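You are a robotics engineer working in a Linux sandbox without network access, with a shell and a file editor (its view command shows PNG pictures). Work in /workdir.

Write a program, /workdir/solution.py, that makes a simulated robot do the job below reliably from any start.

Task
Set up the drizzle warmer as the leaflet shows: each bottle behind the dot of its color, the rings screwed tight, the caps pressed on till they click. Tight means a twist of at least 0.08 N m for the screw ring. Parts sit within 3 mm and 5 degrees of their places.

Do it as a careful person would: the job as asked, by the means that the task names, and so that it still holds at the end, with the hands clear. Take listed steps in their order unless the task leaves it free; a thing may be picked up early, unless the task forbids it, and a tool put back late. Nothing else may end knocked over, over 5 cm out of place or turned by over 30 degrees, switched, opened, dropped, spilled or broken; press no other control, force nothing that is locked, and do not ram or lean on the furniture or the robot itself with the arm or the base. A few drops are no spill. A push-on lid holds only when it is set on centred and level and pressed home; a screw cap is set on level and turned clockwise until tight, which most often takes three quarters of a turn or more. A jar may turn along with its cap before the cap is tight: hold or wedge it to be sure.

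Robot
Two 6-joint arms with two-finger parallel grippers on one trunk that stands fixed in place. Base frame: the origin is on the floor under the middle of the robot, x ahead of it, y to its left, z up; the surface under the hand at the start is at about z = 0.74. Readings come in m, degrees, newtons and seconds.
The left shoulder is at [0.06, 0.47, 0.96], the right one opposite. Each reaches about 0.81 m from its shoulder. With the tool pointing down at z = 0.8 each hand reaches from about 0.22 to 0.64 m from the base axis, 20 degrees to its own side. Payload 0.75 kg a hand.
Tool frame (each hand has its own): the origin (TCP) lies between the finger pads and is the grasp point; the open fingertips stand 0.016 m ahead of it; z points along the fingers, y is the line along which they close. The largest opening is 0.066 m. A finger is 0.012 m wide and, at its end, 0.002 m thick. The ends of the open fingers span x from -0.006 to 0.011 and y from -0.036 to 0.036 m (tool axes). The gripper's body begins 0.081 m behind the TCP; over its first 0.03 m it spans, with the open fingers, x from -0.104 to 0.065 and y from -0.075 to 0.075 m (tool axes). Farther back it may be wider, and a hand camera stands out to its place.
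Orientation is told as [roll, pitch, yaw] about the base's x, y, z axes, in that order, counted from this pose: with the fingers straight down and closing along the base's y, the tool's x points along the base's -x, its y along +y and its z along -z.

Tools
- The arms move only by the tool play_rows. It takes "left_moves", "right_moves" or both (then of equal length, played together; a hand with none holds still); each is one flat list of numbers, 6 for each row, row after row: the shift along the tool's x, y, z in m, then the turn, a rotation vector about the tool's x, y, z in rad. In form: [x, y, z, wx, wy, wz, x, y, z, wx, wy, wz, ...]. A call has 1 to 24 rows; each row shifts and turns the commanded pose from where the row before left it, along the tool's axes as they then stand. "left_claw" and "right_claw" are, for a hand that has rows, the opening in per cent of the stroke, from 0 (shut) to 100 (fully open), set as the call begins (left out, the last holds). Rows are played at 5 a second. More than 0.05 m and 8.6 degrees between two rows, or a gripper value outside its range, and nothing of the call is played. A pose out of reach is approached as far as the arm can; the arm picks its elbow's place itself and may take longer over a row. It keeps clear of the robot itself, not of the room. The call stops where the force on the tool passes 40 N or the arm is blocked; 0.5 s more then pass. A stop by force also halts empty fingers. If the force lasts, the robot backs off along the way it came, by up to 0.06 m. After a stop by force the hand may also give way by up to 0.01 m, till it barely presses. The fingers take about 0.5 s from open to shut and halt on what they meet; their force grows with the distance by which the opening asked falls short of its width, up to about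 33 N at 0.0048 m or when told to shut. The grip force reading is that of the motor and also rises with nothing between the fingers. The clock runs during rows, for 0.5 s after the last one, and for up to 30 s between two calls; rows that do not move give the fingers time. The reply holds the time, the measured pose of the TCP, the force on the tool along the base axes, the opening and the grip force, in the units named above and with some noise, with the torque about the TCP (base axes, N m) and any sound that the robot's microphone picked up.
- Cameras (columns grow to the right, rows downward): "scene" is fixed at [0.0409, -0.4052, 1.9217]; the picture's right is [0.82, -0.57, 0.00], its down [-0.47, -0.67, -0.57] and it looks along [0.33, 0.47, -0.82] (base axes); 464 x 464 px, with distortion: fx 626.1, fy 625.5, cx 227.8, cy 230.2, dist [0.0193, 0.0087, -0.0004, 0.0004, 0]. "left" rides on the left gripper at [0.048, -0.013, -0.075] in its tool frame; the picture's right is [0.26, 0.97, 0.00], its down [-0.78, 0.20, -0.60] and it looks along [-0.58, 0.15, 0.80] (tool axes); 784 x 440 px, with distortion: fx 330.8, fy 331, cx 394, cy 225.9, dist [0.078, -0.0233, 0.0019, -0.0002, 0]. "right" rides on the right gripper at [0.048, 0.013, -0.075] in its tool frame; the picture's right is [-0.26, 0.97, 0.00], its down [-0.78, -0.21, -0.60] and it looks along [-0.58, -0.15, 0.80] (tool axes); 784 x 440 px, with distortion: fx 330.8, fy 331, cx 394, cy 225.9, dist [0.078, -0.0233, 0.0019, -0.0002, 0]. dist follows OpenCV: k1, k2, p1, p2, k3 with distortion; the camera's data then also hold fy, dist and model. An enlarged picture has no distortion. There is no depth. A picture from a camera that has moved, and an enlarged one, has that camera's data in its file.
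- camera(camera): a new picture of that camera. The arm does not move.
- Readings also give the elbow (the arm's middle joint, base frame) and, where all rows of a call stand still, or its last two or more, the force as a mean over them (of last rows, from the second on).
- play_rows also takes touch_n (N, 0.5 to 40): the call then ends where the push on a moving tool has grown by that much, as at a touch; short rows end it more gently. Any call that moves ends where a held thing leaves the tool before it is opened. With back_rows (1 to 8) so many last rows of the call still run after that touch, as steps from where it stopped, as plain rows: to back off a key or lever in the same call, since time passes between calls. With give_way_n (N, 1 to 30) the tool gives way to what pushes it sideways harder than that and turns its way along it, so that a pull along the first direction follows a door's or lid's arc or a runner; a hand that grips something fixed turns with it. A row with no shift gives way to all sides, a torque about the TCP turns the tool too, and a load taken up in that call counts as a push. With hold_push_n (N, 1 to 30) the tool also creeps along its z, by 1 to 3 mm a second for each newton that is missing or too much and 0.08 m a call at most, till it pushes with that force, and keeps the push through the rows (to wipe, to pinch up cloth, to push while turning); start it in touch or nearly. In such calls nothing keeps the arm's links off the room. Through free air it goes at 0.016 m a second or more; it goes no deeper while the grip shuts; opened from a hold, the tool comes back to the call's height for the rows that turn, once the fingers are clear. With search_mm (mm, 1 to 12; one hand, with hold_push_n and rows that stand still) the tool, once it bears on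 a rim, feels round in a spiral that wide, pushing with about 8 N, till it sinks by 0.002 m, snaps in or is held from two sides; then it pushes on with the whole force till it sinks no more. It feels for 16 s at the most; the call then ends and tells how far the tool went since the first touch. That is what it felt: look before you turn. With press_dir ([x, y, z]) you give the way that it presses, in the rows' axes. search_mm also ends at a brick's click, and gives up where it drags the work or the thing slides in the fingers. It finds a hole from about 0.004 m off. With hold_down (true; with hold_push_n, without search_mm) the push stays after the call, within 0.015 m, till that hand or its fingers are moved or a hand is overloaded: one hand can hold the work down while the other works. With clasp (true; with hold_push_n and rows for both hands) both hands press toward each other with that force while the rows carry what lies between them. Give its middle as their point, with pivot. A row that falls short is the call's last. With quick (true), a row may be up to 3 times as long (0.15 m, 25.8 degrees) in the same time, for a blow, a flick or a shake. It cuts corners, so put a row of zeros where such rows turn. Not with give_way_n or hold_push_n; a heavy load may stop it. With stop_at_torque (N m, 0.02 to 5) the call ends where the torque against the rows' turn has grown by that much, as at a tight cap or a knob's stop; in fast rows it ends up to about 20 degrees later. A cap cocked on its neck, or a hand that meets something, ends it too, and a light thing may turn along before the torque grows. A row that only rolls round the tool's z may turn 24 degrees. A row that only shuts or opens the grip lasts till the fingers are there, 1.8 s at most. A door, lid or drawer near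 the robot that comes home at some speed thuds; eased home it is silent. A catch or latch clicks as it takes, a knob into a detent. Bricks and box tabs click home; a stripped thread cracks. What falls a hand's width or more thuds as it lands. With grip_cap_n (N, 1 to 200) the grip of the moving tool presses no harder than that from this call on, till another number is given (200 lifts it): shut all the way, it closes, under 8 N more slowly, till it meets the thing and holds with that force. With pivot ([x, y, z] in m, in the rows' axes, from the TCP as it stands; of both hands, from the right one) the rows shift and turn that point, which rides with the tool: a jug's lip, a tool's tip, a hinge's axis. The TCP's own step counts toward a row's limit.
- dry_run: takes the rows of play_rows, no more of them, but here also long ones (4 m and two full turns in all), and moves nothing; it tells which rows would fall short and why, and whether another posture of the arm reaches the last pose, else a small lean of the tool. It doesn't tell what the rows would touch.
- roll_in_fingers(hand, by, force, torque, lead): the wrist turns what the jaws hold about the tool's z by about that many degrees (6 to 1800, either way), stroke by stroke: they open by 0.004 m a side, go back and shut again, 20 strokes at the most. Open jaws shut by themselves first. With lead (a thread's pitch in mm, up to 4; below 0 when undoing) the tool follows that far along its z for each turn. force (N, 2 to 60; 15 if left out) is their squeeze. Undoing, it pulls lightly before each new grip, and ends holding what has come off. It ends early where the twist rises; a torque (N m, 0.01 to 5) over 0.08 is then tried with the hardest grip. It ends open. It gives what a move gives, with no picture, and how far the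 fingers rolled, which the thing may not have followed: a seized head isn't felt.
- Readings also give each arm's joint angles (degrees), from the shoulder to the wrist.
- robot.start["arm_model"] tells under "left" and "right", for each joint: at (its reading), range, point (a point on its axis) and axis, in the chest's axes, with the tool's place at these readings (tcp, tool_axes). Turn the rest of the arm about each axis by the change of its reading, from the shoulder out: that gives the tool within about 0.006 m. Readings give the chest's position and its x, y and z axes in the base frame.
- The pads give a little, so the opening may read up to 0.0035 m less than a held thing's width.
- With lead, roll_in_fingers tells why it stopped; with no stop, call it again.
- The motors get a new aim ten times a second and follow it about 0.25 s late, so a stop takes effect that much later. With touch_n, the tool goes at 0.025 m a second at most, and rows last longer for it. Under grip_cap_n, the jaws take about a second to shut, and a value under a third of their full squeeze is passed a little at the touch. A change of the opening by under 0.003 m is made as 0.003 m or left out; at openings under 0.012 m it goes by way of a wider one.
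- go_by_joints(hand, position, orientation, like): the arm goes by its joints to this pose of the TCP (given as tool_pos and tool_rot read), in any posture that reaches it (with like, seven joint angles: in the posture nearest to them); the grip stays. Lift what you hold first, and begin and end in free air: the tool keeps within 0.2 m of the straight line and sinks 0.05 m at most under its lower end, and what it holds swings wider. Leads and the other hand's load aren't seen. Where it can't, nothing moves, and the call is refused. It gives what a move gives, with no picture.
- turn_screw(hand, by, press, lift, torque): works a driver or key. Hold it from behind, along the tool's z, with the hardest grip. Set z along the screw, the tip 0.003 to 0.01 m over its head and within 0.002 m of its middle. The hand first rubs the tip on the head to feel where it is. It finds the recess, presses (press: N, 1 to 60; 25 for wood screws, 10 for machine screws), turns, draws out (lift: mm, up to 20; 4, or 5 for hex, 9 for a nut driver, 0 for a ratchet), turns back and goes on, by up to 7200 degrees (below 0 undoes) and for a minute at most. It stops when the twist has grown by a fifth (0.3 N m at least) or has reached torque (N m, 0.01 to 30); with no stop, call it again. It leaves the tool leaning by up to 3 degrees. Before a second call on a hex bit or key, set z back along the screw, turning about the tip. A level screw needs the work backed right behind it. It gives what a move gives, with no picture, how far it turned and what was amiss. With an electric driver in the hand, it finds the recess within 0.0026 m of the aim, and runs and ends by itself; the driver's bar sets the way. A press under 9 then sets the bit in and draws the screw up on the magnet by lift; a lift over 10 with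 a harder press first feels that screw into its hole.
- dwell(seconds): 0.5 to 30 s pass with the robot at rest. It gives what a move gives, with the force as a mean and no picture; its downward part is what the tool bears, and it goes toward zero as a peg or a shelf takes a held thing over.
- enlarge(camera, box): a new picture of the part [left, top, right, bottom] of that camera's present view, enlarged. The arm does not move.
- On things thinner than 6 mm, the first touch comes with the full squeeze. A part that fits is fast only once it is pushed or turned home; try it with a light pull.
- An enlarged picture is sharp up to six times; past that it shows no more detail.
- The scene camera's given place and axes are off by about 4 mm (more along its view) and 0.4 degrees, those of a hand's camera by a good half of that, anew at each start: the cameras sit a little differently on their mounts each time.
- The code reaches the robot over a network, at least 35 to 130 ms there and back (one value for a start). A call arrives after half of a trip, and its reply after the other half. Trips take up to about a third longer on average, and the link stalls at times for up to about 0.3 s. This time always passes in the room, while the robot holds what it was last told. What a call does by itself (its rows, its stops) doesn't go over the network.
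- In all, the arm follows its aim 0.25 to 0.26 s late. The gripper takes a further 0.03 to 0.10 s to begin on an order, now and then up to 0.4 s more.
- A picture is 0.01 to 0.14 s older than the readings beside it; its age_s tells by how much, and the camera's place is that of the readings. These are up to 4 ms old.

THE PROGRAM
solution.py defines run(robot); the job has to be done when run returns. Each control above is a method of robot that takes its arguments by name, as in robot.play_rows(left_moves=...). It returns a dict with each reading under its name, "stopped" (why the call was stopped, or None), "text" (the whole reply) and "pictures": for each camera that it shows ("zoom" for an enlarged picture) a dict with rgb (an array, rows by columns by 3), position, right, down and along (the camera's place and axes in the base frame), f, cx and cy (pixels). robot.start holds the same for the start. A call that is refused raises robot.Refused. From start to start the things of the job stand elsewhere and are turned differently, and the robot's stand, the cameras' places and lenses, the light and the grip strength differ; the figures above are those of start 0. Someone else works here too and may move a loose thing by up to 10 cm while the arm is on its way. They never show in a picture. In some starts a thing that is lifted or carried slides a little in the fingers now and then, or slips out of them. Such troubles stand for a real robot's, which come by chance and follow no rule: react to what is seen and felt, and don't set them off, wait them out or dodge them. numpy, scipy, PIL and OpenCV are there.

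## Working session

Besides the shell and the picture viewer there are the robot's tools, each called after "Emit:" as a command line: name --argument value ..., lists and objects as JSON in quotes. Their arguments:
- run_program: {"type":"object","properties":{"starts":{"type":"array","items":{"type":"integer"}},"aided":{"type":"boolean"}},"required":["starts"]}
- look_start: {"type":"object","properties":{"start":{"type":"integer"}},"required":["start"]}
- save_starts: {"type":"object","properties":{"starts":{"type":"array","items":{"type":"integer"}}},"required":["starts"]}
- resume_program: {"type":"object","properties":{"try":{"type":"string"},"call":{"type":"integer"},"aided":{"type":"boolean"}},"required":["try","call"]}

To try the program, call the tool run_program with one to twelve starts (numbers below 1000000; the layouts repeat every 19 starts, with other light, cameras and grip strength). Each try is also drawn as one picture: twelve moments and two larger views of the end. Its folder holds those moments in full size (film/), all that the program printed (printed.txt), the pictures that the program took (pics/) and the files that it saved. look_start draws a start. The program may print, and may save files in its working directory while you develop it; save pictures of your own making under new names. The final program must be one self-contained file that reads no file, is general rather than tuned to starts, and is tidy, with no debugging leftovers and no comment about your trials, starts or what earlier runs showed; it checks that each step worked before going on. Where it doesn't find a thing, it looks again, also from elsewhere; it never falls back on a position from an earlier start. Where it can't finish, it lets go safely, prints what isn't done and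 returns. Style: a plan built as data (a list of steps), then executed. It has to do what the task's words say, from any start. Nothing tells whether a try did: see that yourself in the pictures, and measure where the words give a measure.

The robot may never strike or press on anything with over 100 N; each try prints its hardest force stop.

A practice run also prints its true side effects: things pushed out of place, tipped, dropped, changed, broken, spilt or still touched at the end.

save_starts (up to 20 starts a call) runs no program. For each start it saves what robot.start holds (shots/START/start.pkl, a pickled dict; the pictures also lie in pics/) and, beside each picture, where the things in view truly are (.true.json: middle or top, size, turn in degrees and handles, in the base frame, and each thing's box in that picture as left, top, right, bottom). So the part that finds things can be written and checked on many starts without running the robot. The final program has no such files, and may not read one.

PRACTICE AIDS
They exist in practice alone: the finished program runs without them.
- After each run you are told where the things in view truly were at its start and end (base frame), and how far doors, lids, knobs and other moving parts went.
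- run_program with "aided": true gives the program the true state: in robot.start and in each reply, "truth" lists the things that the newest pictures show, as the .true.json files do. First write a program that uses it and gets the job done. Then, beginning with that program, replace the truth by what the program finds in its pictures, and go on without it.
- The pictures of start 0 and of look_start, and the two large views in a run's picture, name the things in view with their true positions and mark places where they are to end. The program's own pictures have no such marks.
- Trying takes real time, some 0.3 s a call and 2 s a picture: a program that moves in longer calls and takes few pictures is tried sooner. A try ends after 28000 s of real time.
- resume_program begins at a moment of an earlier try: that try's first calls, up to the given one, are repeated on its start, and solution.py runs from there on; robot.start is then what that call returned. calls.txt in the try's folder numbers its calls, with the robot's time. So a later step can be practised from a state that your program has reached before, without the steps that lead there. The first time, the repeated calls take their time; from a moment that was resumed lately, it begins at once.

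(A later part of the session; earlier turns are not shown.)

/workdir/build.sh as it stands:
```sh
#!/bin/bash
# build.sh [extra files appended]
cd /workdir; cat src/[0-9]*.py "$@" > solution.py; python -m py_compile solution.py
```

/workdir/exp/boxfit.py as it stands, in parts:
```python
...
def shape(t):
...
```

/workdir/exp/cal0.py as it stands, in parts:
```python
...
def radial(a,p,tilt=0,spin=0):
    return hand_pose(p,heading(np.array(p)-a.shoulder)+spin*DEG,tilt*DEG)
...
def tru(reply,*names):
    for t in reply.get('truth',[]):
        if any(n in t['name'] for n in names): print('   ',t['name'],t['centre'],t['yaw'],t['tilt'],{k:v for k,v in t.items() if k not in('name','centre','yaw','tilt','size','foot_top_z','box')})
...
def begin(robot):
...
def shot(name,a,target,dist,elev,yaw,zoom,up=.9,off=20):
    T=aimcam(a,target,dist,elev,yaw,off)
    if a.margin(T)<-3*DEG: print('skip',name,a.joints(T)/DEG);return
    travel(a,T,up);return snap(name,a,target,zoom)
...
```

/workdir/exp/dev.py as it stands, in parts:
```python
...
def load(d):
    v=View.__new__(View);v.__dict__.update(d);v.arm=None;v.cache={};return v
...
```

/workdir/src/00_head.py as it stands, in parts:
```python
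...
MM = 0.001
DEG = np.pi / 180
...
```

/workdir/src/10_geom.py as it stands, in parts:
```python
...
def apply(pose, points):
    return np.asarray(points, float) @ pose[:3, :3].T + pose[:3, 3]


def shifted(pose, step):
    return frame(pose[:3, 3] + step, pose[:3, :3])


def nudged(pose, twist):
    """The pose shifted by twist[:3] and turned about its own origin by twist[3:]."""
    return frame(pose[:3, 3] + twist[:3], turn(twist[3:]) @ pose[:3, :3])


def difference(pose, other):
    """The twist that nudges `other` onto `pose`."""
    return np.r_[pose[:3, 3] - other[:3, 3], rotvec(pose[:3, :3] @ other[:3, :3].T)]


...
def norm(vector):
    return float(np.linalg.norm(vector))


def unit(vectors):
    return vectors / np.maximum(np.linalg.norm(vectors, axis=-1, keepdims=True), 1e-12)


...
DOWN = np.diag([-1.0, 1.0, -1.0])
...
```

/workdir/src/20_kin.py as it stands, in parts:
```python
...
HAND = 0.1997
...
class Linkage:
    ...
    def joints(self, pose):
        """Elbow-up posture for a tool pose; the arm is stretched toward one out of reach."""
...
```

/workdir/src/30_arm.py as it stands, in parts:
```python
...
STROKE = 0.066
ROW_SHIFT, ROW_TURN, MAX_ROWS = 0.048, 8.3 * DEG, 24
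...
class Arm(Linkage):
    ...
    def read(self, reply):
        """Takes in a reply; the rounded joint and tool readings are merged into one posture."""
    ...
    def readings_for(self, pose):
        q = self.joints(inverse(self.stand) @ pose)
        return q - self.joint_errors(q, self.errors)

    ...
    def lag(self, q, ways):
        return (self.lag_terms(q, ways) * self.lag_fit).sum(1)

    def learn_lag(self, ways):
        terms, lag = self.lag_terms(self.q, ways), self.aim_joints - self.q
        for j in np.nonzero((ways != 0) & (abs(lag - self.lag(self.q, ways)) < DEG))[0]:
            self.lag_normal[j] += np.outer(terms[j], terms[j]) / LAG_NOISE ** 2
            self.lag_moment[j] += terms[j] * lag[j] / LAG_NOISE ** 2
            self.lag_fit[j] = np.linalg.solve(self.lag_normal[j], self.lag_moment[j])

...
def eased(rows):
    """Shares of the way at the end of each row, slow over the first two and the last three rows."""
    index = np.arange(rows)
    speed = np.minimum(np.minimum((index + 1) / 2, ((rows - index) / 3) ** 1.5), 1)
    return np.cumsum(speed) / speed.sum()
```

```bash
cd /workdir && cat src/30_arm.py src/40_calib.py
```

```text
# ---------------------------------------------------------------------------------------------
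# One arm: calibrated pose, motion with friction compensation, gripper and camera
# ---------------------------------------------------------------------------------------------

STROKE = 0.066
ROW_SHIFT, ROW_TURN, MAX_ROWS = 0.048, 8.3 * DEG, 24
CAMERA_PLACE = np.array([0.048, -0.013, -0.075])
# Six joint offsets, four sags per unit of torque, the camera mount's shift and turn.
ERROR_SPREAD = np.r_[[3 * DEG] * 6, np.array([0.02, 0.05, 0.1, 0.1]) * DEG, [3 * MM] * 3, [0.3 * DEG] * 3]
# A joint rests short of its aim by: a bias, a share of its load, and friction without and with load.
LAG_GUESS = np.array([[0, 0, 0.17, 0], [0, -0.11, 0.1, 0.08], [0, -0.09, 0.15, 0.06],
                      [0, 0, 0.1, 0], [0, 0, 0.15, 0], [0, 0, 0.15, 0]]) * DEG
LAG_SPREAD = np.array([0.1, 0.04, 0.1, 0.03]) * DEG
LAG_NOISE = 0.12 * DEG
RUN_UP = np.array([1.0, 1.2, 1.2, 1.2, 1.2, 1.5]) * DEG


class Arm(Linkage):
    def __init__(self, robot, side):
        start, model = robot.start, robot.start["arm_model"][side]
        super().__init__(np.array(start["chest position"]).round(3) + model["point"][1])
        self.robot, self.side = robot, side
        mirror = 1 if side == "left" else -1
        self.signs = np.array([-mirror, 1, 1, -mirror, 1, -mirror])
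        self.errors, self.stand, self.finger_sights = np.zeros(len(ERROR_SPREAD)), np.eye(4), []
        self.read(start)
        self.aim = self.pose(self.q)
        self.aim_joints = self.q.copy()
        picture = start["pictures"][side]
        axes = np.array([picture[k] for k in ("right", "down", "along")]).T
        self.mount = frame(CAMERA_PLACE * [1, mirror, 1], turn(rotvec(self.aim[:3, :3].T @ axes)))
        self.picture_size = np.array(picture["rgb"].shape[1::-1])
        self.lens = View(picture, self)
        self.lag_normal = np.tile(np.diag(LAG_SPREAD ** -2.0), (6, 1, 1))
        self.lag_moment = LAG_GUESS * LAG_SPREAD ** -2.0
        self.lag_fit = LAG_GUESS.copy()

    # -- state

    def read(self, reply):
        """Takes in a reply; the rounded joint and tool readings are merged into one posture."""
        self.reply = reply
        q = np.delete(reply[f"{self.side}_joint angles"], 2) * self.signs * DEG
        axes = Rotation.from_euler("xyz", reply[f"{self.side}_tool_rot"], degrees=True).as_matrix()
        miss = difference(frame(reply[f"{self.side}_tool_pos"], axes @ DOWN), self.pose(q))
        weights = np.array([1 / (0.1 * MM)] * 3 + [1 / (0.1 * DEG)] * 3)
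        slope = self.jacobian(q) * weights[:, None]
        self.q = q + np.linalg.solve(slope.T @ slope + np.eye(6) / (0.1 * DEG) ** 2, slope.T @ (miss * weights))
        self.opening = reply[f"{self.side}_width"]

    def joint_errors(self, q, errors):
        return errors[:6] + np.r_[0, errors[6:10], 0] * self.gravity(q)

    def camera_pose(self, q, errors):
        return self.stand @ self.pose(q + self.joint_errors(q, errors)) @ nudged(self.mount, errors[10:])

    def sight_fingers(self, view):
        """Notes where the edges of the open fingers show; this pins the camera to the tool."""
        fit = Fit(FINGERTIPS, view.tool, [view], freedoms((3, 3, 3), (0.2, 0.2, 0.2), view.tool[:3, :3]))
        if fit.support > 0.6:
            outline = fit.outlines[0]
            gaps, clear = outline.nearest_edges(2)
            weights = (clear > 0.7) * (abs(gaps) < 0.8) / (0.1 * np.sqrt(len(gaps)))
            self.finger_sights.append((apply(inverse(fit.pose), outline.points), outline.normals * weights[:, None],
                                       outline.spots + gaps[:, None] * outline.normals))

    def fingertip_misses(self, errors):
        into_camera = inverse(nudged(self.mount, errors[10:]))
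        return np.concatenate([[0]] + [((self.lens.pixels(apply(into_camera, points)) - spots) * normals).sum(1)
                                       for points, normals, spots in self.finger_sights])

    @property
    def here(self):
        """The tool's true pose."""
        return self.stand @ self.pose(self.q + self.joint_errors(self.q, self.errors))

    def readings_for(self, pose):
        q = self.joints(inverse(self.stand) @ pose)
        return q - self.joint_errors(q, self.errors)

    # -- friction

    def lag_terms(self, q, ways):
        load = self.gravity(q)
        return np.c_[np.ones(6), load, ways, ways * abs(load)]

    def lag(self, q, ways):
        return (self.lag_terms(q, ways) * self.lag_fit).sum(1)

    def learn_lag(self, ways):
        terms, lag = self.lag_terms(self.q, ways), self.aim_joints - self.q
        for j in np.nonzero((ways != 0) & (abs(lag - self.lag(self.q, ways)) < DEG))[0]:
            self.lag_normal[j] += np.outer(terms[j], terms[j]) / LAG_NOISE ** 2
            self.lag_moment[j] += terms[j] * lag[j] / LAG_NOISE ** 2
            self.lag_fit[j] = np.linalg.solve(self.lag_normal[j], self.lag_moment[j])

    # -- motion

    def play(self, aims, **options):
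        """Sends the motors through these joint aims, one row each."""
        rows, last = [], self.aim
        for q in aims:
            pose = self.pose(q)
            twist = difference(pose, last)
            parts = int(max(norm(twist[:3]) / ROW_SHIFT, norm(twist[3:]) / ROW_TURN)) + 1
            for _ in range(parts):
                rows.append(np.r_[twist[:3] @ last[:3, :3], twist[3:] @ last[:3, :3]] / parts)
                last = nudged(last, twist / parts)
        self.aim, self.aim_joints = last, np.array(aims[-1])
        for part in np.array_split(np.array(rows).round(7), -(-len(rows) // MAX_ROWS)):
            self.read(self.robot.play_rows(**{f"{self.side}_moves": part.ravel().tolist()}, **options))
            if self.reply["stopped"]:
                self.aim, self.aim_joints = self.pose(self.q), self.q.copy()
                return False
        return True

    def jump(self, q):
        """Goes to a posture by the joints; afterwards the motors' aim is known exactly."""
        self.aim, self.aim_joints = self.pose(q), q.copy()
        angles = Rotation.from_matrix(self.aim[:3, :3] @ DOWN).as_euler("xyz", degrees=True)
        self.read(self.robot.go_by_joints(hand=self.side, position=self.aim[:3, 3].tolist(), orientation=angles.tolist(),
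                                          like=np.insert(q * self.signs / DEG, 2, 0).tolist()))

    def follow(self, path, trim=0.0, **options):
        """Follows a list of joint readings, each joint led by what its friction holds back."""
        aims, ways, anchor = [], np.zeros(6), self.q.copy()
        travel = np.ptp(np.vstack([self.q, path]), axis=0)
        for q in path:
            moved = (abs(q - anchor) > 0.03 * DEG) & (travel > 0.1 * DEG)
            ways = np.where(moved, np.sign(q - anchor), ways)
            anchor = np.where(moved, q, anchor)
            aims.append(q + self.lag(q, ways) + trim)
        self.play(aims, **options)
        return ways

    def line(self, start, end, pace):
        """Joint readings along a straight move that starts and ends gently."""
        twist = difference(end, start)
        rows = int(max(norm(twist[:3]) / pace, norm(twist[3:]) / (5.5 * DEG)) * 1.3) + 3
        return [self.readings_for(nudged(start, twist * s)) for s in eased(rows)]

    def move(self, pose, pace=0.03):
        before = self.q
        ways = self.follow(self.line(self.here, pose, pace))
        self.learn_lag(np.where(abs(self.q - before) > 2.5 * DEG, ways, 0))

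    def settle(self, pose, back, tolerance, points=((0, 0, 0),), tries=5):
        """Runs up to a pose from `back` until the tool's points lie within `tolerance` across that way."""
        goal = self.readings_for(pose)
        run = goal - self.readings_for(shifted(pose, back))
        self.ways = np.where(run < 0, -1.0, 1.0)
        start = goal - self.ways * np.maximum(abs(run), RUN_UP)
        self.trim = np.zeros(6)
        for attempt in range(tries):
            self.follow([self.q + (start - self.q) * s for s in (0.4, 0.8, 1, 1)]
                        + [start + (goal - start) * s for s in (0.3, 0.6, 0.82, 0.94, 1)], self.trim)
            misses = apply(self.here, points) - apply(pose, points)
            worst = np.linalg.norm(np.cross(misses, unit(back)), axis=1).max()
            print("   settle", (self.q - goal) / DEG, misses.mean(0) / MM, round(worst / MM, 2))
            if worst < tolerance * (1 + 0.15 * attempt) and abs(misses @ unit(back)).max() < 1.2 * MM:
                break
            self.trim += (goal - self.q) * max(0.9 / (1 + attempt / 2), 0.4)
        return worst

    def advance(self, pose, rows):
        """Moves the motors' aim on as far as the tool has to go to a pose, without a change of direction."""
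        here, lead = self.here, self.aim_joints - self.q
        return self.play([self.readings_for(nudged(here, difference(pose, here) * (k + 1) / rows)) + lead
                          for k in range(rows)])

    def grip(self, opening, force=200, rows=1):
        self.play([self.aim_joints] * rows, grip_cap_n=force,
                  **{f"{self.side}_claw": float(np.clip(100 * opening / STROKE, 0, 100))})

    # -- camera

    def look(self, point=None, zoom=1.0):
        """A picture; with a point, an enlarged one around it."""
        if point is None:
            return View(self.robot.camera(camera=self.side)["pictures"][self.side], self)
        half = self.picture_size / zoom / 2
        local = apply(inverse(self.camera_pose(self.q, self.errors)), point)
        middle = np.clip(self.lens.pixels(local), half, self.picture_size - half)
        box = np.r_[middle - half, middle + half].round().astype(int).tolist()
        return View(self.robot.enlarge(camera=self.side, box=box)["pictures"]["zoom"], self)


def eased(rows):
    """Shares of the way at the end of each row, slow over the first two and the last three rows."""
    index = np.arange(rows)
    speed = np.minimum(np.minimum((index + 1) / 2, ((rows - index) / 3) ** 1.5), 1)
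    return np.cumsum(speed) / speed.sum()


# ---------------------------------------------------------------------------------------------
# Self-calibration: joint offsets, sag and camera mounts from features seen in many views
# ---------------------------------------------------------------------------------------------

VIEW_SCATTER = np.array([0.25 * MM] * 3 + [0.07 * DEG] * 3)


def features(view):
    grey = cv2.cvtColor(view.rgb, cv2.COLOR_RGB2GRAY)
    mask = (~view.fingers(margin=3 * MM)).astype(np.uint8)
    finder = cv2.SIFT_create(nfeatures=900, contrastThreshold=0.015, enable_precise_upscale=True)
    points, looks = finder.detectAndCompute(grey, mask)
    if len(points) < 12:
        return np.zeros((0, 2)), np.zeros((0, 128)), np.zeros(0)
    weights = view.focal[0] / np.maximum(1, np.array([p.size for p in points]) / 4)
    return (view.normalised([p.pt for p in points]),
            np.sqrt(looks / looks.sum(1, keepdims=True)), weights)


def matches(first, second):
    """Index pairs of features that look alike and fit one relative camera pose."""
    if not len(first[0]) or not len(second[0]):
        return []
    gaps = np.sqrt(np.maximum(2 - 2 * first[1] @ second[1].T, 0))
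    best, two = gaps.argmin(1), np.partition(gaps, 1, axis=1)
    a = np.nonzero((two[:, 0] < 0.8 * two[:, 1]) & (gaps.argmin(0)[best] == np.arange(len(best))))[0]
    if len(a) < 12:
        return []
    _, kept = cv2.findEssentialMat(first[0][a], second[0][best[a]], np.eye(3), cv2.RANSAC, 0.99, 0.003)
    if kept is None or kept.sum() < 12:
        return []
    return [(i, best[i]) for i in a[kept[:, 0] > 0]]


def triangulate(origins, directions):
    """The point nearest to several rays, and how firmly they fix it."""
    across = np.eye(3) - directions[:, :, None] * directions[:, None, :]
    total = across.sum(0)
    point = np.linalg.solve(total + 1e-9 * np.eye(3), np.einsum("nij,nj->i", across, origins))
    return point, np.linalg.eigvalsh(total)[0]


def feature_tracks(views):
    """Scene points, and their sightings as rows (view, point, x, y, weight)."""
    found = [features(view) for view in views]
    starts = np.cumsum([0] + [len(f[0]) for f in found])
    links = np.array([(starts[i] + a, starts[j] + b)
                      for i, j in itertools.combinations(range(len(views)), 2)
                      for a, b in matches(found[i], found[j])]).reshape(-1, 2)
    graph = sparse.coo_matrix((np.ones(len(links)), links.T), shape=(starts[-1],) * 2)
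    labels = sparse.csgraph.connected_components(graph, directed=False)[1]
    owner = np.repeat(np.arange(len(views)), np.diff(starts))
    spots, weights = np.vstack([f[0] for f in found]), np.concatenate([f[2] for f in found])
    poses = np.array([view.pose for view in views])
    points, sightings = [], []
    for label in np.nonzero(np.bincount(labels) >= 3)[0]:
        members = np.nonzero(labels == label)[0]
        seen = poses[owner[members]]
        rays = unit(np.einsum("nij,nj->ni", seen[:, :3, :3], np.c_[spots[members], np.ones(len(members))]))
        point, firmness = triangulate(seen[:, :3, 3], rays)
        ahead = ((point - seen[:, :3, 3]) * rays).sum(1).min()
        if len(set(owner[members])) == len(members) and firmness > 0.02 and ahead > 0.08:
            sightings += [(owner[m], len(points), *spots[m], weights[m]) for m in members]
            points.append(point)
    return np.array(points).reshape(-1, 3), np.array(sightings).reshape(-1, 5)


def numeric_jacobian(function, values, step=1e-6):
    here = function(values)
    return np.array([(function(values + step * e) - here) / step for e in np.eye(len(values))]).T


def adjust_bundle(arms, views, points, sightings):
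    """Fits the arms' errors and the scene points together; returns each sighting's miss in pixels."""
    size, count = len(ERROR_SPREAD), len(views)
    first_view = size * len(arms)
    which, point = sightings[:, 0].astype(int), sightings[:, 1].astype(int)
    rows = np.arange(2 * len(which)).reshape(-1, 2, 1)
    scatter = np.zeros((count, 6))
    stiffness = np.r_[np.tile(ERROR_SPREAD, len(arms)), np.tile(VIEW_SCATTER, count)] ** -2.0

    def block(values, index, width):
        columns = index[:, None, None] * values.shape[2] + np.arange(values.shape[2])
        r, c = np.broadcast_arrays(rows, columns)
        return sparse.csr_matrix((values.ravel(), (r.ravel(), c.ravel())), shape=(rows.size, width))

    for step in range(25):
        spread = np.zeros((6 * count, first_view + 6 * count))
        spread[:, first_view:] = np.eye(6 * count)
        for i, view in enumerate(views):
            arm, at = view.arm, size * arms.index(view.arm)
            model = arm.camera_pose(view.joints, arm.errors)
            view.pose = nudged(model, scatter[i])
            spread[6 * i:6 * i + 6, at:at + size] = numeric_jacobian(
                lambda errors: difference(arm.camera_pose(view.joints, errors), model), arm.errors)
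        poses = np.array([view.pose for view in views])[which]
        offset = points[point] - poses[:, :3, 3]
        local = np.einsum("nij,ni->nj", poses[:, :3, :3], offset)
        depth = np.maximum(local[:, 2:], 0.03)
        miss = (local[:, :2] / depth - sightings[:, 2:4]) * sightings[:, 4:]
        scale = max(0.4, 20 * 0.75 ** step)
        weight = 1 / np.sqrt(1 + (miss ** 2).sum(1) / scale ** 2) / scale
        slope = np.concatenate([np.eye(2) / depth[:, None], (-local[:, :2] / depth ** 2)[..., None]], 2)
        slope = slope @ poses[:, :3, :3].transpose(0, 2, 1) * (sightings[:, 4] * weight)[:, None, None]
        by_view = block(np.concatenate([-slope, np.cross(slope, offset[:, None])], 2), which, 6 * count)
        by_point = block(slope, point, 3 * len(points))
        residual = (miss * weight[:, None]).ravel()
        normal = np.tile(100 * np.eye(3), (len(points), 1, 1))
        np.add.at(normal, point, slope.transpose(0, 2, 1) @ slope)
        solve_points = sparse.block_diag(list(np.linalg.inv(normal)), format="csr")
        coupling = by_view.T @ by_point
        reduced = (by_view.T @ by_view - coupling @ solve_points @ coupling.T).toarray()
        gradient = by_view.T @ residual - coupling @ (solve_points @ (by_point.T @ residual))
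        state = np.r_[np.concatenate([arm.errors for arm in arms]), scatter.ravel()]
        matrix = spread.T @ reduced @ spread + np.diag(stiffness)
        vector = spread.T @ gradient + stiffness * state
        for i, arm in enumerate(arms):
            own = slice(size * i, size * (i + 1))
            tip_slope = numeric_jacobian(arm.fingertip_misses, arm.errors)
            matrix[own, own] += tip_slope.T @ tip_slope
            vector[own] += tip_slope.T @ arm.fingertip_misses(arm.errors)
        change = -np.linalg.solve(matrix, vector)
        points -= (solve_points @ (by_point.T @ residual + coupling.T @ (spread @ change))).reshape(-1, 3)
        scatter += change[first_view:].reshape(-1, 6)
        for i, arm in enumerate(arms):
            arm.errors = arm.errors + change[size * i:size * (i + 1)]
    return np.linalg.norm(miss, axis=1)
```

```bash
cd /workdir && cat exp/cal0.py exp/x_lin.py exp/x_q.py exp/dev.py exp/sheet.py exp/t_cal2.py exp/m2.py
```

```text
import pickle
np.set_printoptions(precision=2,suppress=True,linewidth=200)
CAL0={'left': [-0.016961, 0.003451, 0.007203, 0.046913, -0.012996, 0.004723, 2e-05, -0.000401, -9.5e-05, -0.000134, -0.001355, 0.001717, -0.001708, -0.00182, 0.003684, 0.002755], 'right': [-0.007838, 0.002425, 0.004474, 0.021936, -0.004607, 0.022302, 3.3e-05, -0.000146, 0.000277, 0.000333, 0.000714, -0.001732, -0.000531, 0.001263, 0.005515, 0.005022]}
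STAND0=shifted(swung(np.eye(4),np.array([.546,.28,.7366]),np.array([.06,-.24,0])*DEG),Z*.0034)
def setup(robot):
    A=[Arm(robot,s) for s in ('left','right')]
    for a in A: a.errors=np.array(CAL0[a.side]);a.stand=STAND0
    return A
def radial(a,p,tilt=0,spin=0):
    return hand_pose(p,heading(np.array(p)-a.shoulder)+spin*DEG,tilt*DEG)
def dump(v):
    return {k:x for k,x in v.__dict__.items() if k not in('arm','cache')}|{'side':v.arm.side if v.arm else None}
def tru(reply,*names):
    for t in reply.get('truth',[]):
        if any(n in t['name'] for n in names): print('   ',t['name'],t['centre'],t['yaw'],t['tilt'],{k:v for k,v in t.items() if k not in('name','centre','yaw','tilt','size','foot_top_z','box')})
U6=np.r_[[MM]*3,[DEG]*3]
def txt(r): return ' | '.join(l for l in r['text'].split('\n') if not l.startswith(('left_','right_','chest')))
LOG={}
def begin(robot):
    if 'arm_model' not in robot.start:
        now=robot.start;st=pickle.load(open('/workdir/shots/0/start.pkl','rb'))
        class Rb: pass
        r=Rb();r.start=st;A=setup(r)
        for a in A: a.robot=robot;a.read(now)
    else: A=setup(robot)
    for a in A: a.jump(a.q+a.lag(a.q,np.zeros(6)))
    return A
def aimcam(a,target,dist,elev,yaw,off=20):
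    T=hand_pose([0,0,0],yaw*DEG,(90-elev-36+off)*DEG);c=apply(T,a.mount[:3,3])
    d=turn(Z*yaw*DEG)@np.array([np.cos(elev*DEG),0,-np.sin(elev*DEG)])
    return shifted(T,np.array(target)-d*dist-c)
def travel(a,T,up=.9):
    if norm((a.here-T)[:2,3])>.03:
        up=max(up,T[2,3])
        if a.here[2,3]<up-.01: a.move(shifted(a.here,Z*(up-a.here[2,3])))
        if T[2,3]<up-.01: a.move(shifted(T,Z*(up-T[2,3])))
    a.move(T)
def snap(name,a,target=None,zoom=1):
    v=a.look(None if target is None else np.array(target),zoom);LOG[name]=dump(v);pickle.dump(LOG,open('log.pkl','wb'));return v
def shot(name,a,target,dist,elev,yaw,zoom,up=.9,off=20):
    T=aimcam(a,target,dist,elev,yaw,off)
    if a.margin(T)<-3*DEG: print('skip',name,a.joints(T)/DEG);return
    travel(a,T,up);return snap(name,a,target,zoom)
def fit(name,*a,**k):
    f=Fit(*a,**k);LOG['fit_'+name]=f.pose;print('FIT',name,f.pose[:3,3]/MM,round(yaw_of(f.pose)/DEG,2),f.pose[:2,2]/DEG,'sup',round(f.support,2),np.sqrt(np.diag(f.covariance))/U6);return f
def rel(A,B): return difference(inverse(B)@A,np.eye(4))/U6
def run(robot):
    L,R=begin(robot)
    R.move(radial(R,[.3,-.3,1.0]))
    vs=[shot('w1',L,[.53,.38,.79],.2,70,0,1.5),shot('w2',L,[.53,.18,.79],.2,70,-10,1.5),shot('w3',L,[.53,.18,.79],.24,50,-85,2)]
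    W=fit('W',WARMER,flat(.546,.28,.74,-90*DEG),vs,freedoms((3,3,.5),(.1,.1,2))).pose
    vs=[shot('l1',L,[.406,.39,.786],.17,70,0,2),shot('l2',L,[.406,.21,.786],.17,70,-10,2),shot('l3',L,[.406,.21,.786],.2,50,-85,2)]
    P=fit('liner',LINER,flat(.406,.298,.74,-89*DEG),vs,freedoms((3,3,.5),(.1,.1,2))).pose
    G=P@hand_pose([.0043,0,.046-.010+.0164],0)
    L.grip(.058);travel(L,shifted(G,Z*.03),.86);L.settle(shifted(G,Z*.012),Z*.012,.6*MM);L.advance(G,4);print('grasp',rel(L.here,G))
    L.grip(0,rows=4);print('closed',rel(L.here,G),L.opening,L.reply['left_grasp_force']);tru(L.reply,'liner')
    H=inverse(L.here)@P;snap('lh0',L)
    L.move(shifted(L.here,Z*.075));tru(L.reply,'liner');print(L.opening)
    T=W@flat(0,0,.05)
    L.move(shifted(T@inverse(H),Z*.02))
    vs=[snap('lh1',L),snap('lh2',L,apply(L.here@H,[.11,0,.046]),2.5)]
    f=fit('held',LINER,L.here@H,vs,freedoms((1,1,1),(.5,.5,.5),lever=(L.here@H-L.here)[:3,3]));print('in hand change',rel(f.pose,L.here@H));H=inverse(L.here)@f.pose
    fit('W2',WARMER,W,vs,freedoms((1,1,.5),(.1,.1,.5)),others=[(LINER,f.pose)])
    pts=apply(H,[[.115,0,0],[-.115,0,0]])
    L.settle(shifted(T@inverse(H),Z*.002),Z*.012,.4*MM,pts);print('hover',rel(L.here@H,T));tru(L.reply,'liner')
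    for d in(-3,-10,-20,-33):
        g=shifted(L.here,Z*(T[2,3]+d*MM-(L.here@H)[2,3]));L.advance(g,4);print(d,rel(L.here@H,T),L.reply['left_wrist_force'],txt(L.reply));tru(L.reply,'liner','drizzle')
        if (L.here@H)[2,3]>T[2,3]+(d+2.5)*MM: break
    snap('lh3',L)
    L.grip(.058,rows=3);L.move(shifted(L.here,Z*.06));tru(L.reply,'liner');snap('lh4',L)
def run(robot):
    L,R=begin(robot);rng=np.random.default_rng(1)
    def slide(step,shares):
        P=L.aim;rows=np.diff(np.r_[0,shares])[:,None]*np.r_[step@P[:3,:3],0,0,0]
        L.read(robot.play_rows(left_moves=rows.ravel().tolist()));L.aim=shifted(P,step);L.aim_joints=L.joints(L.aim)
    for p,yaw,tilt in (([.5,.33,.9],-90,0),([.58,.2,.92],-27,12),([.36,.4,.88],-10,0)):
      for name,lat,shares in (('A',2.5,(.5,.2,0)),('B',2.5,(.4,0)),('C',1.5,(.6,.3,.1,0))):
        out=[]
        for k in range(6):
            P=hand_pose(p+rng.normal(size=3)*.004,(yaw+rng.normal())*DEG,tilt*DEG)
            rad=unit((P[:3,3]-HAND*P[:3,2]-L.shoulder)*[1,1,0]);tan=np.cross(Z,rad);off=(Z*9+rad*lat+tan*lat)*MM
            L.move(shifted(P,3*off));L.move(shifted(P,off));e=[]
            err=lambda s:np.array([rad,tan,Z])@(L.here[:3,3]-P[:3,3]-s*off)/MM
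            e.append(err(1))
            for s in shares:
                slide(P[:3,3]+s*off-L.here[:3,3],(.6,.9,1));e.append(err(s))
            slide(-Z*3*MM,(.5,1));e.append(err(0)+Z*3)
            out.append(np.r_[np.concatenate([e[0],e[-2],e[-1]]),difference(L.here,P)[3:]/DEG])
        print(p,name,'\n',np.mean(out,0),'\n',np.std(out,0))
    print(L.lag_fit/DEG)
import sys,pickle,glob
exec(''.join(open(f).read() for f in sorted(glob.glob('/workdir/src/[0-9]*.py'))))
np.set_printoptions(precision=2,suppress=True,linewidth=200,floatmode='fixed',sign=' ')
def load(d):
    v=View.__new__(View);v.__dict__.update(d);v.arm=None;v.cache={};return v
def rect(v,o,u,w,ur,wr,s,grid=10):
    a=np.arange(ur[0],ur[1],1/s);b=np.arange(wr[1],wr[0],-1/s)
    P=np.array(o)+a[None,:,None]*MM*np.array(u)+b[:,None,None]*MM*np.array(w)
    uv=v.project(P).astype(np.float32);im=cv2.remap(v.rgb,uv[...,0],uv[...,1],cv2.INTER_CUBIC)
    g=im.copy()
    for x in range(int(np.ceil(ur[0]/grid))*grid,ur[1],grid):
        i=int(round((x-ur[0])*s));g[:,i]=(0,255,255)
    for y in range(int(np.ceil(wr[0]/grid))*grid+grid,wr[1],grid):
        i=int(round((wr[1]-y)*s));g[i]=(0,255,255)
    im=cv2.addWeighted(im,.7,g,.3,0)
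    for x in range(int(np.ceil(ur[0]/grid))*grid,ur[1],grid*(2 if grid*s<35 else 1)): cv2.putText(im,str(x),(int((x-ur[0])*s)+1,12),0,.36,(255,255,0),1)
    for y in range(int(np.ceil(wr[0]/grid))*grid,wr[1],grid): cv2.putText(im,str(y),(1,int((wr[1]-y)*s)-2),0,.36,(255,255,0),1)
    return im
def sheet(ims,width=1500,name='tmp/m1.png'):
    x=y=h=0;pos=[]
    for im in ims:
        if x+im.shape[1]>width and x: x=0;y+=h;h=0
        pos.append((x,y));x+=im.shape[1]+4;h=max(h,im.shape[0]+4)
    W=np.zeros((y+h,max(p[0]+i.shape[1] for p,i in zip(pos,ims)),3),np.uint8)
    for (x,y),im in zip(pos,ims): W[y:y+im.shape[0],x:x+im.shape[1]]=im
    cv2.imwrite('/workdir/'+name,W[...,::-1])
def draw(fit,crop=True,scale=1,label=''):
    out=[]
    for o in fit.outlines:
        im=cv2.resize(o.view.rgb,None,fx=scale,fy=scale,interpolation=cv2.INTER_CUBIC) if scale!=1 else o.view.rgb.copy()
        gap,clear=o.nearest_edges(3);near=np.hypot(.7,.1*MM*o.view.scale(fit.pose[:3,3]))
        for s,g,c in zip((o.spots+.5)*scale-.5,gap,clear):
            cv2.circle(im,tuple((s*8).round().astype(int).tolist()),9,(0,255,0) if abs(g)<1.5*near and c>.4 else (255,0,0),-1,cv2.LINE_AA,3)
        if crop:
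            a=np.maximum(o.spots.min(0)*scale-20,0).astype(int);b=(o.spots.max(0)*scale+20).astype(int);im=im[a[1]:b[1],a[0]:b[0]].copy()
        cv2.putText(im,'%s %.2f'%(label,fit.support),(2,12),0,.45,(255,255,0),1);out.append(im)
    return out
import sys,pickle,cv2,numpy as np
L=pickle.load(open(sys.argv[1],'rb'));cols=int(sys.argv[2]);ims=[]
for k in sys.argv[3:]:
    im=np.zeros((440,784,3),np.uint8);r=L[k]['rgb'][:440,:784];im[:r.shape[0],:r.shape[1]]=r;cv2.putText(im,k,(5,20),0,.7,(255,255,0),2);ims.append(im)
while len(ims)%cols: ims.append(ims[0]*0)
cv2.imwrite('tmp/m1.png',np.vstack([np.hstack(ims[i:i+cols]) for i in range(0,len(ims),cols)])[...,::-1])
exec(open('/workdir/exp/dev.py').read())
import time
class Rb: pass
r=Rb();r.start=pickle.load(open('shots/0/start.pkl','rb'))
L=pickle.load(open('runs/004_start0/log.pkl','rb'))[1:]
def cal(idx,tips=True):
    A={h:Arm(r,h) for h in('left','right')};V=[]
    for i in idx:
        l=L[i];a=A[l['h']];a.read(l['r']);V.append(View(l['pic'],a))
    if tips:
      for h,a in A.items():
        for v in [v for v in V if v.arm is a][:3]: a.sight_fingers(v)
    t=time.time();P,S=feature_tracks(V);t1=time.time();m=adjust_bundle(list(A.values()),V,P,S)
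    print(len(P),len(S),np.median(m),(m<1).mean(),t1-t,time.time()-t1)
    for h,a in A.items():
        print(h,a.errors[:10]/DEG,a.errors[10:13]/MM,a.errors[13:]/DEG,np.std(a.fingertip_misses(a.errors)),len(a.finger_sights))
        d=np.array([difference(v.pose,a.camera_pose(v.joints,a.errors)) for v in V if v.arm is a]);print('   scatter',d[:,:3].std(0)/MM,d[:,3:].std(0)/DEG)
    return A,V
A,V=cal(range(len(L)))
f=Fit(WARMER,flat(.545,.28,.74,-90*DEG),[v for v in V if v.arm.side=='left'][::3],freedoms((3,3,3),(1,1,2)));print(f.pose[:3,3]/MM,f.pose[:3,2]/DEG,f.support)
f=Fit(WARMER,flat(.545,.28,.74,-90*DEG),[v for v in V if v.arm.side=='right'][::2],freedoms((3,3,3),(1,1,2)));print(f.pose[:3,3]/MM,f.pose[:3,2]/DEG,f.support)
print({h:a.errors.round(6).tolist() for h,a in A.items()})
pickle.dump([{k:x for k,x in v.__dict__.items() if k not in('arm','cache')}|{'side':v.arm.side} for v in V],open('tmp/views68.pkl','wb'))
rng=np.random.default_rng(0)
for k in range(3):
    B,_=cal(list(rng.choice(44,10,replace=False))+list(44+rng.choice(24,8,replace=False)))
    for h in A:
        d=np.array([difference(A[h].camera_pose(v.joints,B[h].errors),A[h].camera_pose(v.joints,A[h].errors)) for v in V if v.arm is A[h]]);print('  vs full',d[:,:3].mean(0)/MM,d[:,:3].std(0)/MM,np.sqrt((d[:,3:]**2).mean(0))/DEG)
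exec(open('/workdir/exp/dev.py').read())
import time
L=pickle.load(open('runs/008_start0/log.pkl','rb'));V={k:load(d) for k,d in L.items() if isinstance(d,dict)}
ims=[]
def t(name,shape,pose,keys,fr):
    t0=time.time();f=Fit(shape,pose,[V[k] for k in keys],fr);print(name,f.pose[:3,3]/MM,yaw_of(f.pose)/DEG,f.support,f.share,np.sqrt(np.diag(f.covariance))[:3]/MM,time.time()-t0,[V[k].faint for k in keys]);ims.extend(draw(f,label=name));return f
F=freedoms((3,3,1.5),(0,0,2))
t('warmer',WARMER,flat(.545,.28,.74,-90*DEG),['warm1','warm2','warm3','finger0'],F);ims[-4:]=ims[-3:-2]
t('liner',LINER,flat(.406,.298,.74,91*DEG),['liner1','liner2','finger0'],F);ims[-3:]=ims[-3:-2]
t('cover',COVER,flat(.308,.291,.74,-91*DEG),['cover1','cover2'],F);ims.pop()
t('bottle',BOTTLE,flat(.397,.503,.74,-53*DEG),['bottle1','bottle2'],F)
F=freedoms((3,3,1.5))
t('noz',NOZZLE,flat(.366,-.089,.74),['noz2','noz3'],F)
t('ring',RING,flat(.393,.077,.74),['ring1'],F)
t('cap',CAP,flat(.414,-.004,.74),['cap1'],F)
v=V['finger66'];f=Fit(FINGERTIPS,v.tool,[v],freedoms((3,3,3),(.3,.3,.3),v.tool[:3,:3]));print(f.support,(inverse(v.tool)@f.pose)[:3,3]/MM);ims+=draw(f)
v=V['finger20'];im=v.rgb.copy();im[v.fingers(.8*MM)]//=2;im[v.fingers(.8*MM),2]+=60;ims.append(im[::2,::2])
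sheet(ims,1600)
```

View /workdir/start0/pics/000_scene.png

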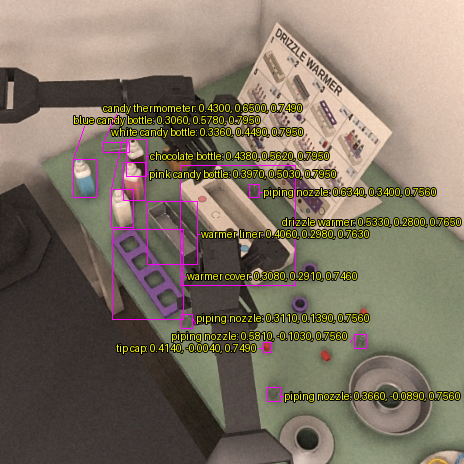

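View /workdir/start0/pics/000_left.png

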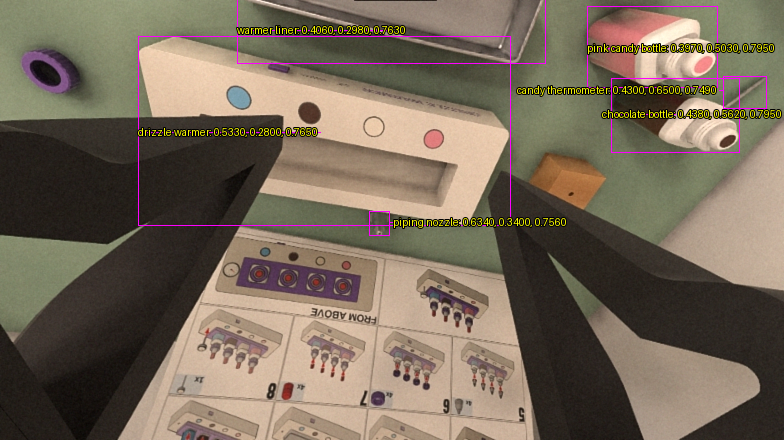

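```bash
cd /workdir && python -c "
import pickle
L=pickle.load(open('runs/011_start0/log.pkl','rb'));print(list(L))
L=pickle.load(open('runs/008_start0/log.pkl','rb'));print(list(L))
" && python exp/sheet.py runs/011_start0/log.pkl 2 l1 l3 lh1 lh2
```

```text
['w1', 'w2', 'w3', 'fit_W', 'l1', 'l2', 'l3', 'fit_liner', 'lh0', 'lh1', 'lh2', 'fit_held', 'fit_W2', 'lh3', 'lh4']
['finger66', 'finger50', 'finger33', 'finger20', 'finger8', 'finger0', 'warm1', 'warm2', 'warm3', 'liner1', 'liner2', 'cover1', 'cover2', 'bottle1', 'bottle2', 'bottle3', 'thermo1', 'block', 'noz1', 'ring1', 'noz2', 'noz3', 'cap1', 'cap2', 'therm_scene', 'grip0', 'gripT0', 'grip1', 'gripT1']
```

View /workdir/tmp/m1.png

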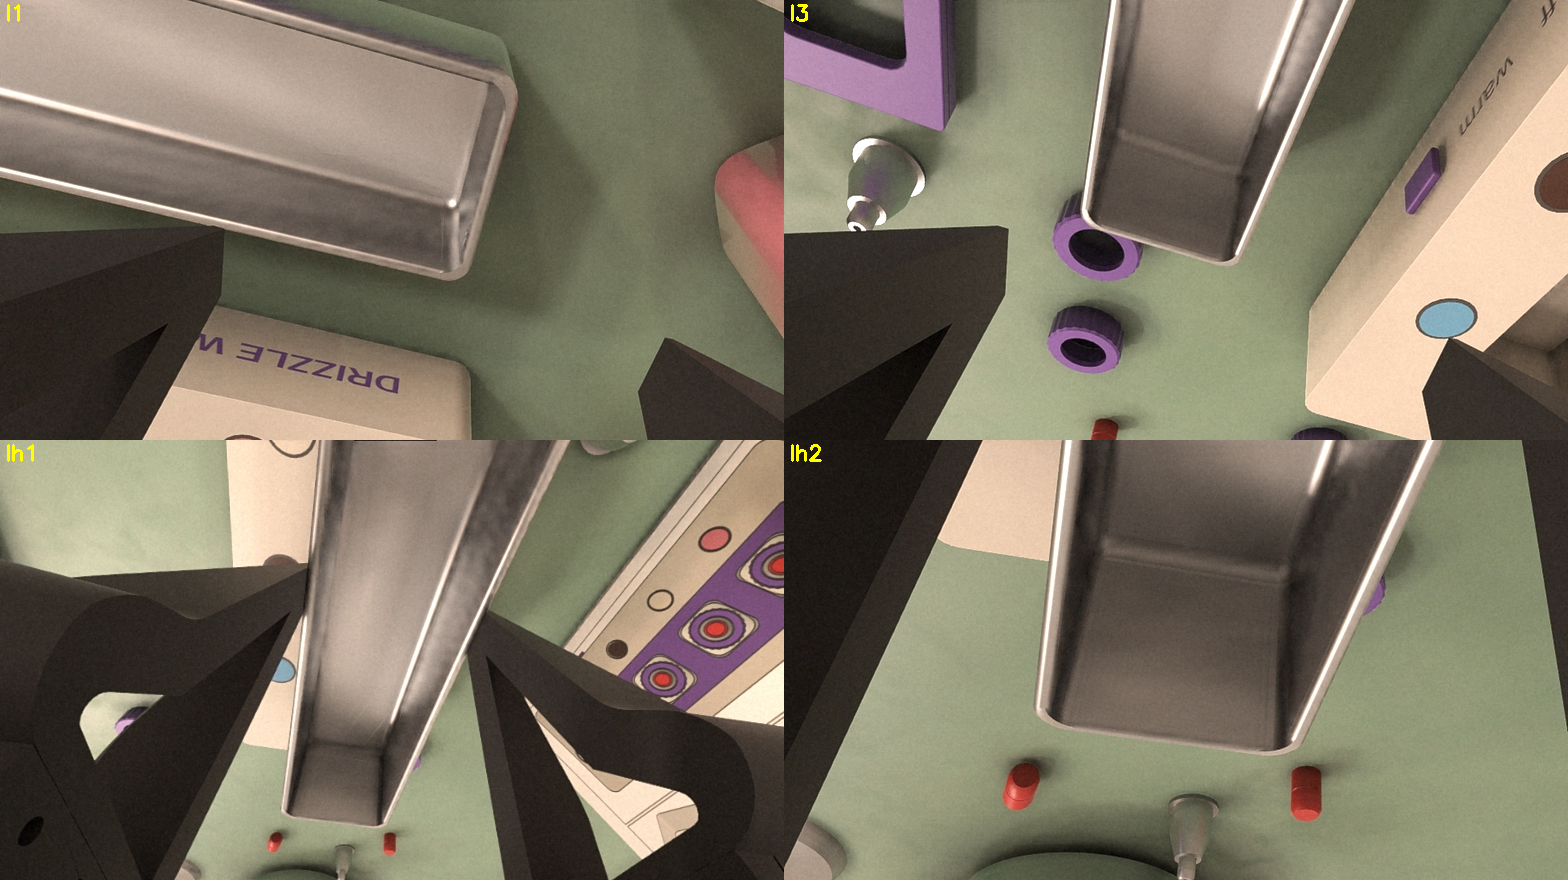

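```bash
cd /workdir && python - <<'E'
s=open('src/30_arm.py').read()
a=s.index('    # -- motion');b=s.index('    # -- camera')
new='''    # -- motion

    def play(self, aims, **options):
        """Sends the motors through these aims, one row each; returns False if the call was cut short."""
        rows, last = [], self.aim
        for pose in aims:
            twist = difference(pose, last)
            parts = int(max(norm(twist[:3]) / ROW_SHIFT, norm(twist[3:]) / ROW_TURN)) + 1
            for _ in range(parts):
                rows.append(np.r_[twist[:3] @ last[:3, :3], twist[3:] @ last[:3, :3]] / parts)
                last = nudged(last, twist / parts)
        self.aim = last
        for part in np.array_split(np.array(rows).round(7), -(-len(rows) // MAX_ROWS)):
            self.read(self.robot.play_rows(**{f"{self.side}_moves": part.ravel().tolist()}, **options))
            if self.reply["stopped"]:
                self.aim = self.pose(self.q)
                return False
        return True

    def jump(self, q):
        """Goes to a posture by the joints; afterwards the motors' aim is known exactly."""
        aim = self.pose(q)
        angles = Rotation.from_matrix(aim[:3, :3] @ DOWN).as_euler("xyz", degrees=True)
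        self.read(self.robot.go_by_joints(hand=self.side, position=aim[:3, 3].tolist(), orientation=angles.tolist(),
                                          like=np.insert(q * self.signs / DEG, 2, 0).tolist()))
        self.aim = aim

    def rest(self):
        """Aims the motors at where the arm is, so that it presses on nothing."""
        self.jump(self.q + self.lag(self.q, np.zeros(6)))

    def follow(self, path, **options):
        """Follows a list of joint readings, each joint led by what its friction holds back."""
        aims, ways, anchor = [], np.zeros(6), self.q.copy()
        travel = np.ptp(np.vstack([self.q, path]), axis=0)
        for q in path:
            moved = (abs(q - anchor) > 0.03 * DEG) & (travel > 0.1 * DEG)
            ways = np.where(moved, np.sign(q - anchor), ways)
            anchor = np.where(moved, q, anchor)
            aims.append(self.pose(q + self.lag(q, ways)))
        self.play(aims, **options)
        return ways

    def line(self, start, end, pace):
        """Joint readings along a straight move that starts and ends gently."""
        twist = difference(end, start)
        rows = int(max(norm(twist[:3]) / pace, norm(twist[3:]) / (5.5 * DEG)) * 1.3) + 3
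        return [self.readings_for(nudged(start, twist * s)) for s in eased(rows)]

    def move(self, pose, pace=0.03):
        before = self.q
        ways = self.follow(self.line(self.here, pose, pace))
        self.learn_lag(np.where(abs(self.q - before) > 2.5 * DEG, ways, 0))

    def slide(self, step, shares=(0.6, 0.9, 1.0), **options):
        """Shifts the motors' aim without turning it."""
        return self.play([shifted(self.aim, step * share) for share in shares], **options)

    def miss(self, pose, point):
        """From where a point of the tool is to where `pose` puts it."""
        return apply(pose, point) - apply(self.here, point)

    def run_up(self, pose):
        """The way to a pose on which no joint has to turn back, given as where it begins."""
        outward = unit((pose[:3, 3] - HAND * pose[:3, 2] - self.shoulder) * [1, 1, 0])
        return (9 * Z + 2 * outward + 2 * np.cross(Z, outward)) * MM

    def settle(self, pose, point=np.zeros(3)):
        """Comes down onto a pose in shrinking steps, each of which makes good the last one's miss."""
        back = self.run_up(pose)
        self.move(shifted(pose, 3 * back))
        self.move(shifted(pose, back))
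        for share in (0.55, 0.25, 0.0):
            self.slide(self.miss(pose, point) + share * back)

    def grip(self, opening, force=200, rows=1):
        self.play([self.aim] * rows, grip_cap_n=force,
                  **{f"{self.side}_claw": float(np.clip(100 * opening / STROKE, 0, 100))})

'''
s=s[:a]+new+s[b:]
s=s.replace("        self.aim_joints = self.q.copy()\n","").replace("self.aim_joints - self.q","self.joints(self.aim) - self.q").replace("RUN_UP = np.array([1.0, 1.2, 1.2, 1.2, 1.2, 1.5]) * DEG\n","")
open('src/30_arm.py','w').write(s)
E
cat > exp/x_v.py <<'E'
def run(robot):
    L,R=begin(robot)
    def around(name,a,p,dist,zoom,dirs,up=.9):
        for k,(el,yaw) in enumerate(dirs): shot(f'{name}{k}',a,p,dist,el,yaw,zoom,up)
    around('capa',R,[.413,-.004,.75],.14,5,[(75,50),(45,10),(45,95)])
    around('capb',R,[.294,-.021,.75],.14,5,[(75,60),(50,20),(50,110)])
    around('noz',R,[.366,-.089,.755],.14,4,[(75,50),(45,10),(45,95)])
    around('ring',R,[.392,.0776,.747],.14,4,[(70,55),(45,20),(45,90)])
    R.move(radial(R,[.3,-.3,1.0]))
    around('la',L,[.406,.39,.786],.17,2.5,[(70,0),(50,-50),(55,45)],.93)
    around('lb',L,[.406,.21,.786],.17,2.5,[(70,-10),(50,-85)],.93)
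    around('ca',L,[.307,.37,.753],.17,2,[(75,-20),(55,-70)],.93)
    around('cb',L,[.307,.21,.753],.17,2,[(75,-20),(55,-85)],.93)
    around('wa',L,[.54,.37,.79],.19,2,[(70,0),(55,-60)],.93)
    around('wb',L,[.54,.18,.79],.19,2,[(70,-10),(55,-70)],.93)
    around('hole',L,[.546,.146,.79],.14,5,[(70,-30),(55,-70)],.93)
    around('pink',L,[.398,.5047,.805],.22,2,[(75,0),(45,-45),(45,40)],.95)
    around('ptop',L,[.398,.5047,.838],.14,3.5,[(75,0),(45,-45),(45,40)],.95)
    around('choc',L,[.438,.5626,.83],.17,2.5,[(75,10),(50,-30),(50,60)],.95)
    around('white',L,[.336,.449,.83],.17,2.5,[(75,0),(50,-45),(50,40)],.95)
    around('th',L,[.43,.65,.75],.2,3,[(85,25),(62,70),(70,-10)],.95)
    tru(L.reply,'candy','cap')
E
./build.sh exp/cal0.py exp/x_v.py
```

```text
(no output)
```

Emit:
run_program --starts '[0]' --aided true

```text
start 0: the program ran to its end; ended at 266 s after 140 calls; force stops 0; side effects: none; picture: runs/014_start0/film.png
truly, at the start (base frame, m): drizzle warmer middle [0.533, 0.28, 0.765], turned -90.0 degrees; warmer liner middle [0.406, 0.298, 0.763], turned 91.0 degrees; warmer cover middle [0.308, 0.291, 0.746], turned -91.0 degrees; pink candy bottle middle [0.397, 0.503, 0.795], turned -53.0 degrees; piping nozzle middle [0.581, -0.103, 0.756], turned -163.0 degrees; white candy bottle middle [0.336, 0.449, 0.795], turned 175.0 degrees; piping nozzle middle [0.366, -0.089, 0.756], turned -1.0 degrees; chocolate bottle middle [0.438, 0.562, 0.795], turned -93.0 degrees; piping nozzle middle [0.634, 0.34, 0.756], turned 118.0 degrees; blue candy bottle middle [0.306, 0.578, 0.795], turned -100.0 degrees; piping nozzle middle [0.311, 0.139, 0.756], turned 145.0 degrees; candy thermometer middle [0.43, 0.65,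 0.749], turned 52.0 degrees; screw ring middle [0.393, 0.077, 0.747], turned -114.0 degrees; tip cap middle [0.414, -0.004, 0.749], turned -55.0 degrees; screw ring middle [0.389, 0.142, 0.747], turned -68.0 degrees; tip cap middle [0.295, -0.022, 0.749], turned -92.0 degrees
truly, at the end (base frame, m): drizzle warmer middle [0.533, 0.28, 0.765], turned -90.0 degrees; warmer liner middle [0.406, 0.298, 0.763], turned 91.0 degrees; warmer cover middle [0.308, 0.291, 0.746], turned -91.0 degrees; pink candy bottle middle [0.397, 0.503, 0.795], turned -53.0 degrees; piping nozzle middle [0.581, -0.103, 0.756], turned -163.0 degrees; white candy bottle middle [0.336, 0.449, 0.795], turned 175.0 degrees; piping nozzle middle [0.366, -0.089, 0.756], turned -1.0 degrees; chocolate bottle middle [0.438, 0.562, 0.795], turned -93.0 degrees; piping nozzle middle [0.634, 0.34, 0.756], turned 118.0 degrees; blue candy bottle middle [0.306, 0.578, 0.795], turned -100.0 degrees; piping nozzle middle [0.311, 0.139, 0.756], turned 145.0 degrees; candy thermometer middle [0.43, 0.65, 0.749], turned 52.0 degrees; screw ring middle [0.393, 0.077, 0.747], turned -114.0 degrees; tip cap middle [0.414, -0.004, 0.749], turned -55.0 degrees; screw ring middle [0.389, 0.142, 0.747], turned -68.0 degrees; tip cap middle [0.295, -0.022, 0.749], turned -92.0 degrees
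skip ring0 [57.65 74.47 11.44 -0.18 90.1   2.64]
    pink candy bottle [0.397, 0.503, 0.795] -53.0 0 {}
    white candy bottle [0.336, 0.449, 0.795] 175.0 0 {}
    blue candy bottle [0.306, 0.578, 0.795] -100.0 0 {}
    candy thermometer [0.43, 0.65, 0.749] 52.0 80 {}
    tip cap [0.414, -0.004, 0.749] -55.0 0 {}
    tip cap [0.295, -0.022, 0.749] -92.0 0 {}
```

```bash
cd /workdir && cat > exp/crop.py <<'E'
import sys,pickle,cv2,numpy as np
# crop.py log cols half scale keys...  : centre crops
L=pickle.load(open(sys.argv[1],'rb'));cols=int(sys.argv[2]);h=int(sys.argv[3]);s=float(sys.argv[4]);ims=[]
for k in sys.argv[5:]:
    r=L[k]['rgb'];c=r.shape[1]//2;im=cv2.resize(np.ascontiguousarray(r[:440,max(c-h,0):c+h]),(int(2*h*s),int(440*s)),interpolation=cv2.INTER_AREA);cv2.putText(im,k,(5,15),0,.5,(255,255,0),1);ims.append(im)
while len(ims)%cols: ims.append(ims[0]*0)
cv2.imwrite('tmp/m1.png',np.vstack([np.hstack(ims[i:i+cols]) for i in range(0,len(ims),cols)])[...,::-1])
E
python exp/crop.py runs/014_start0/log.pkl 5 200 0.78 capa0 capa1 capb1 noz0 noz1 ring1 ptop0 ptop1 choc1 white1 pink1 th0 th1 hole0 hole1
```

```text
(no output)
```

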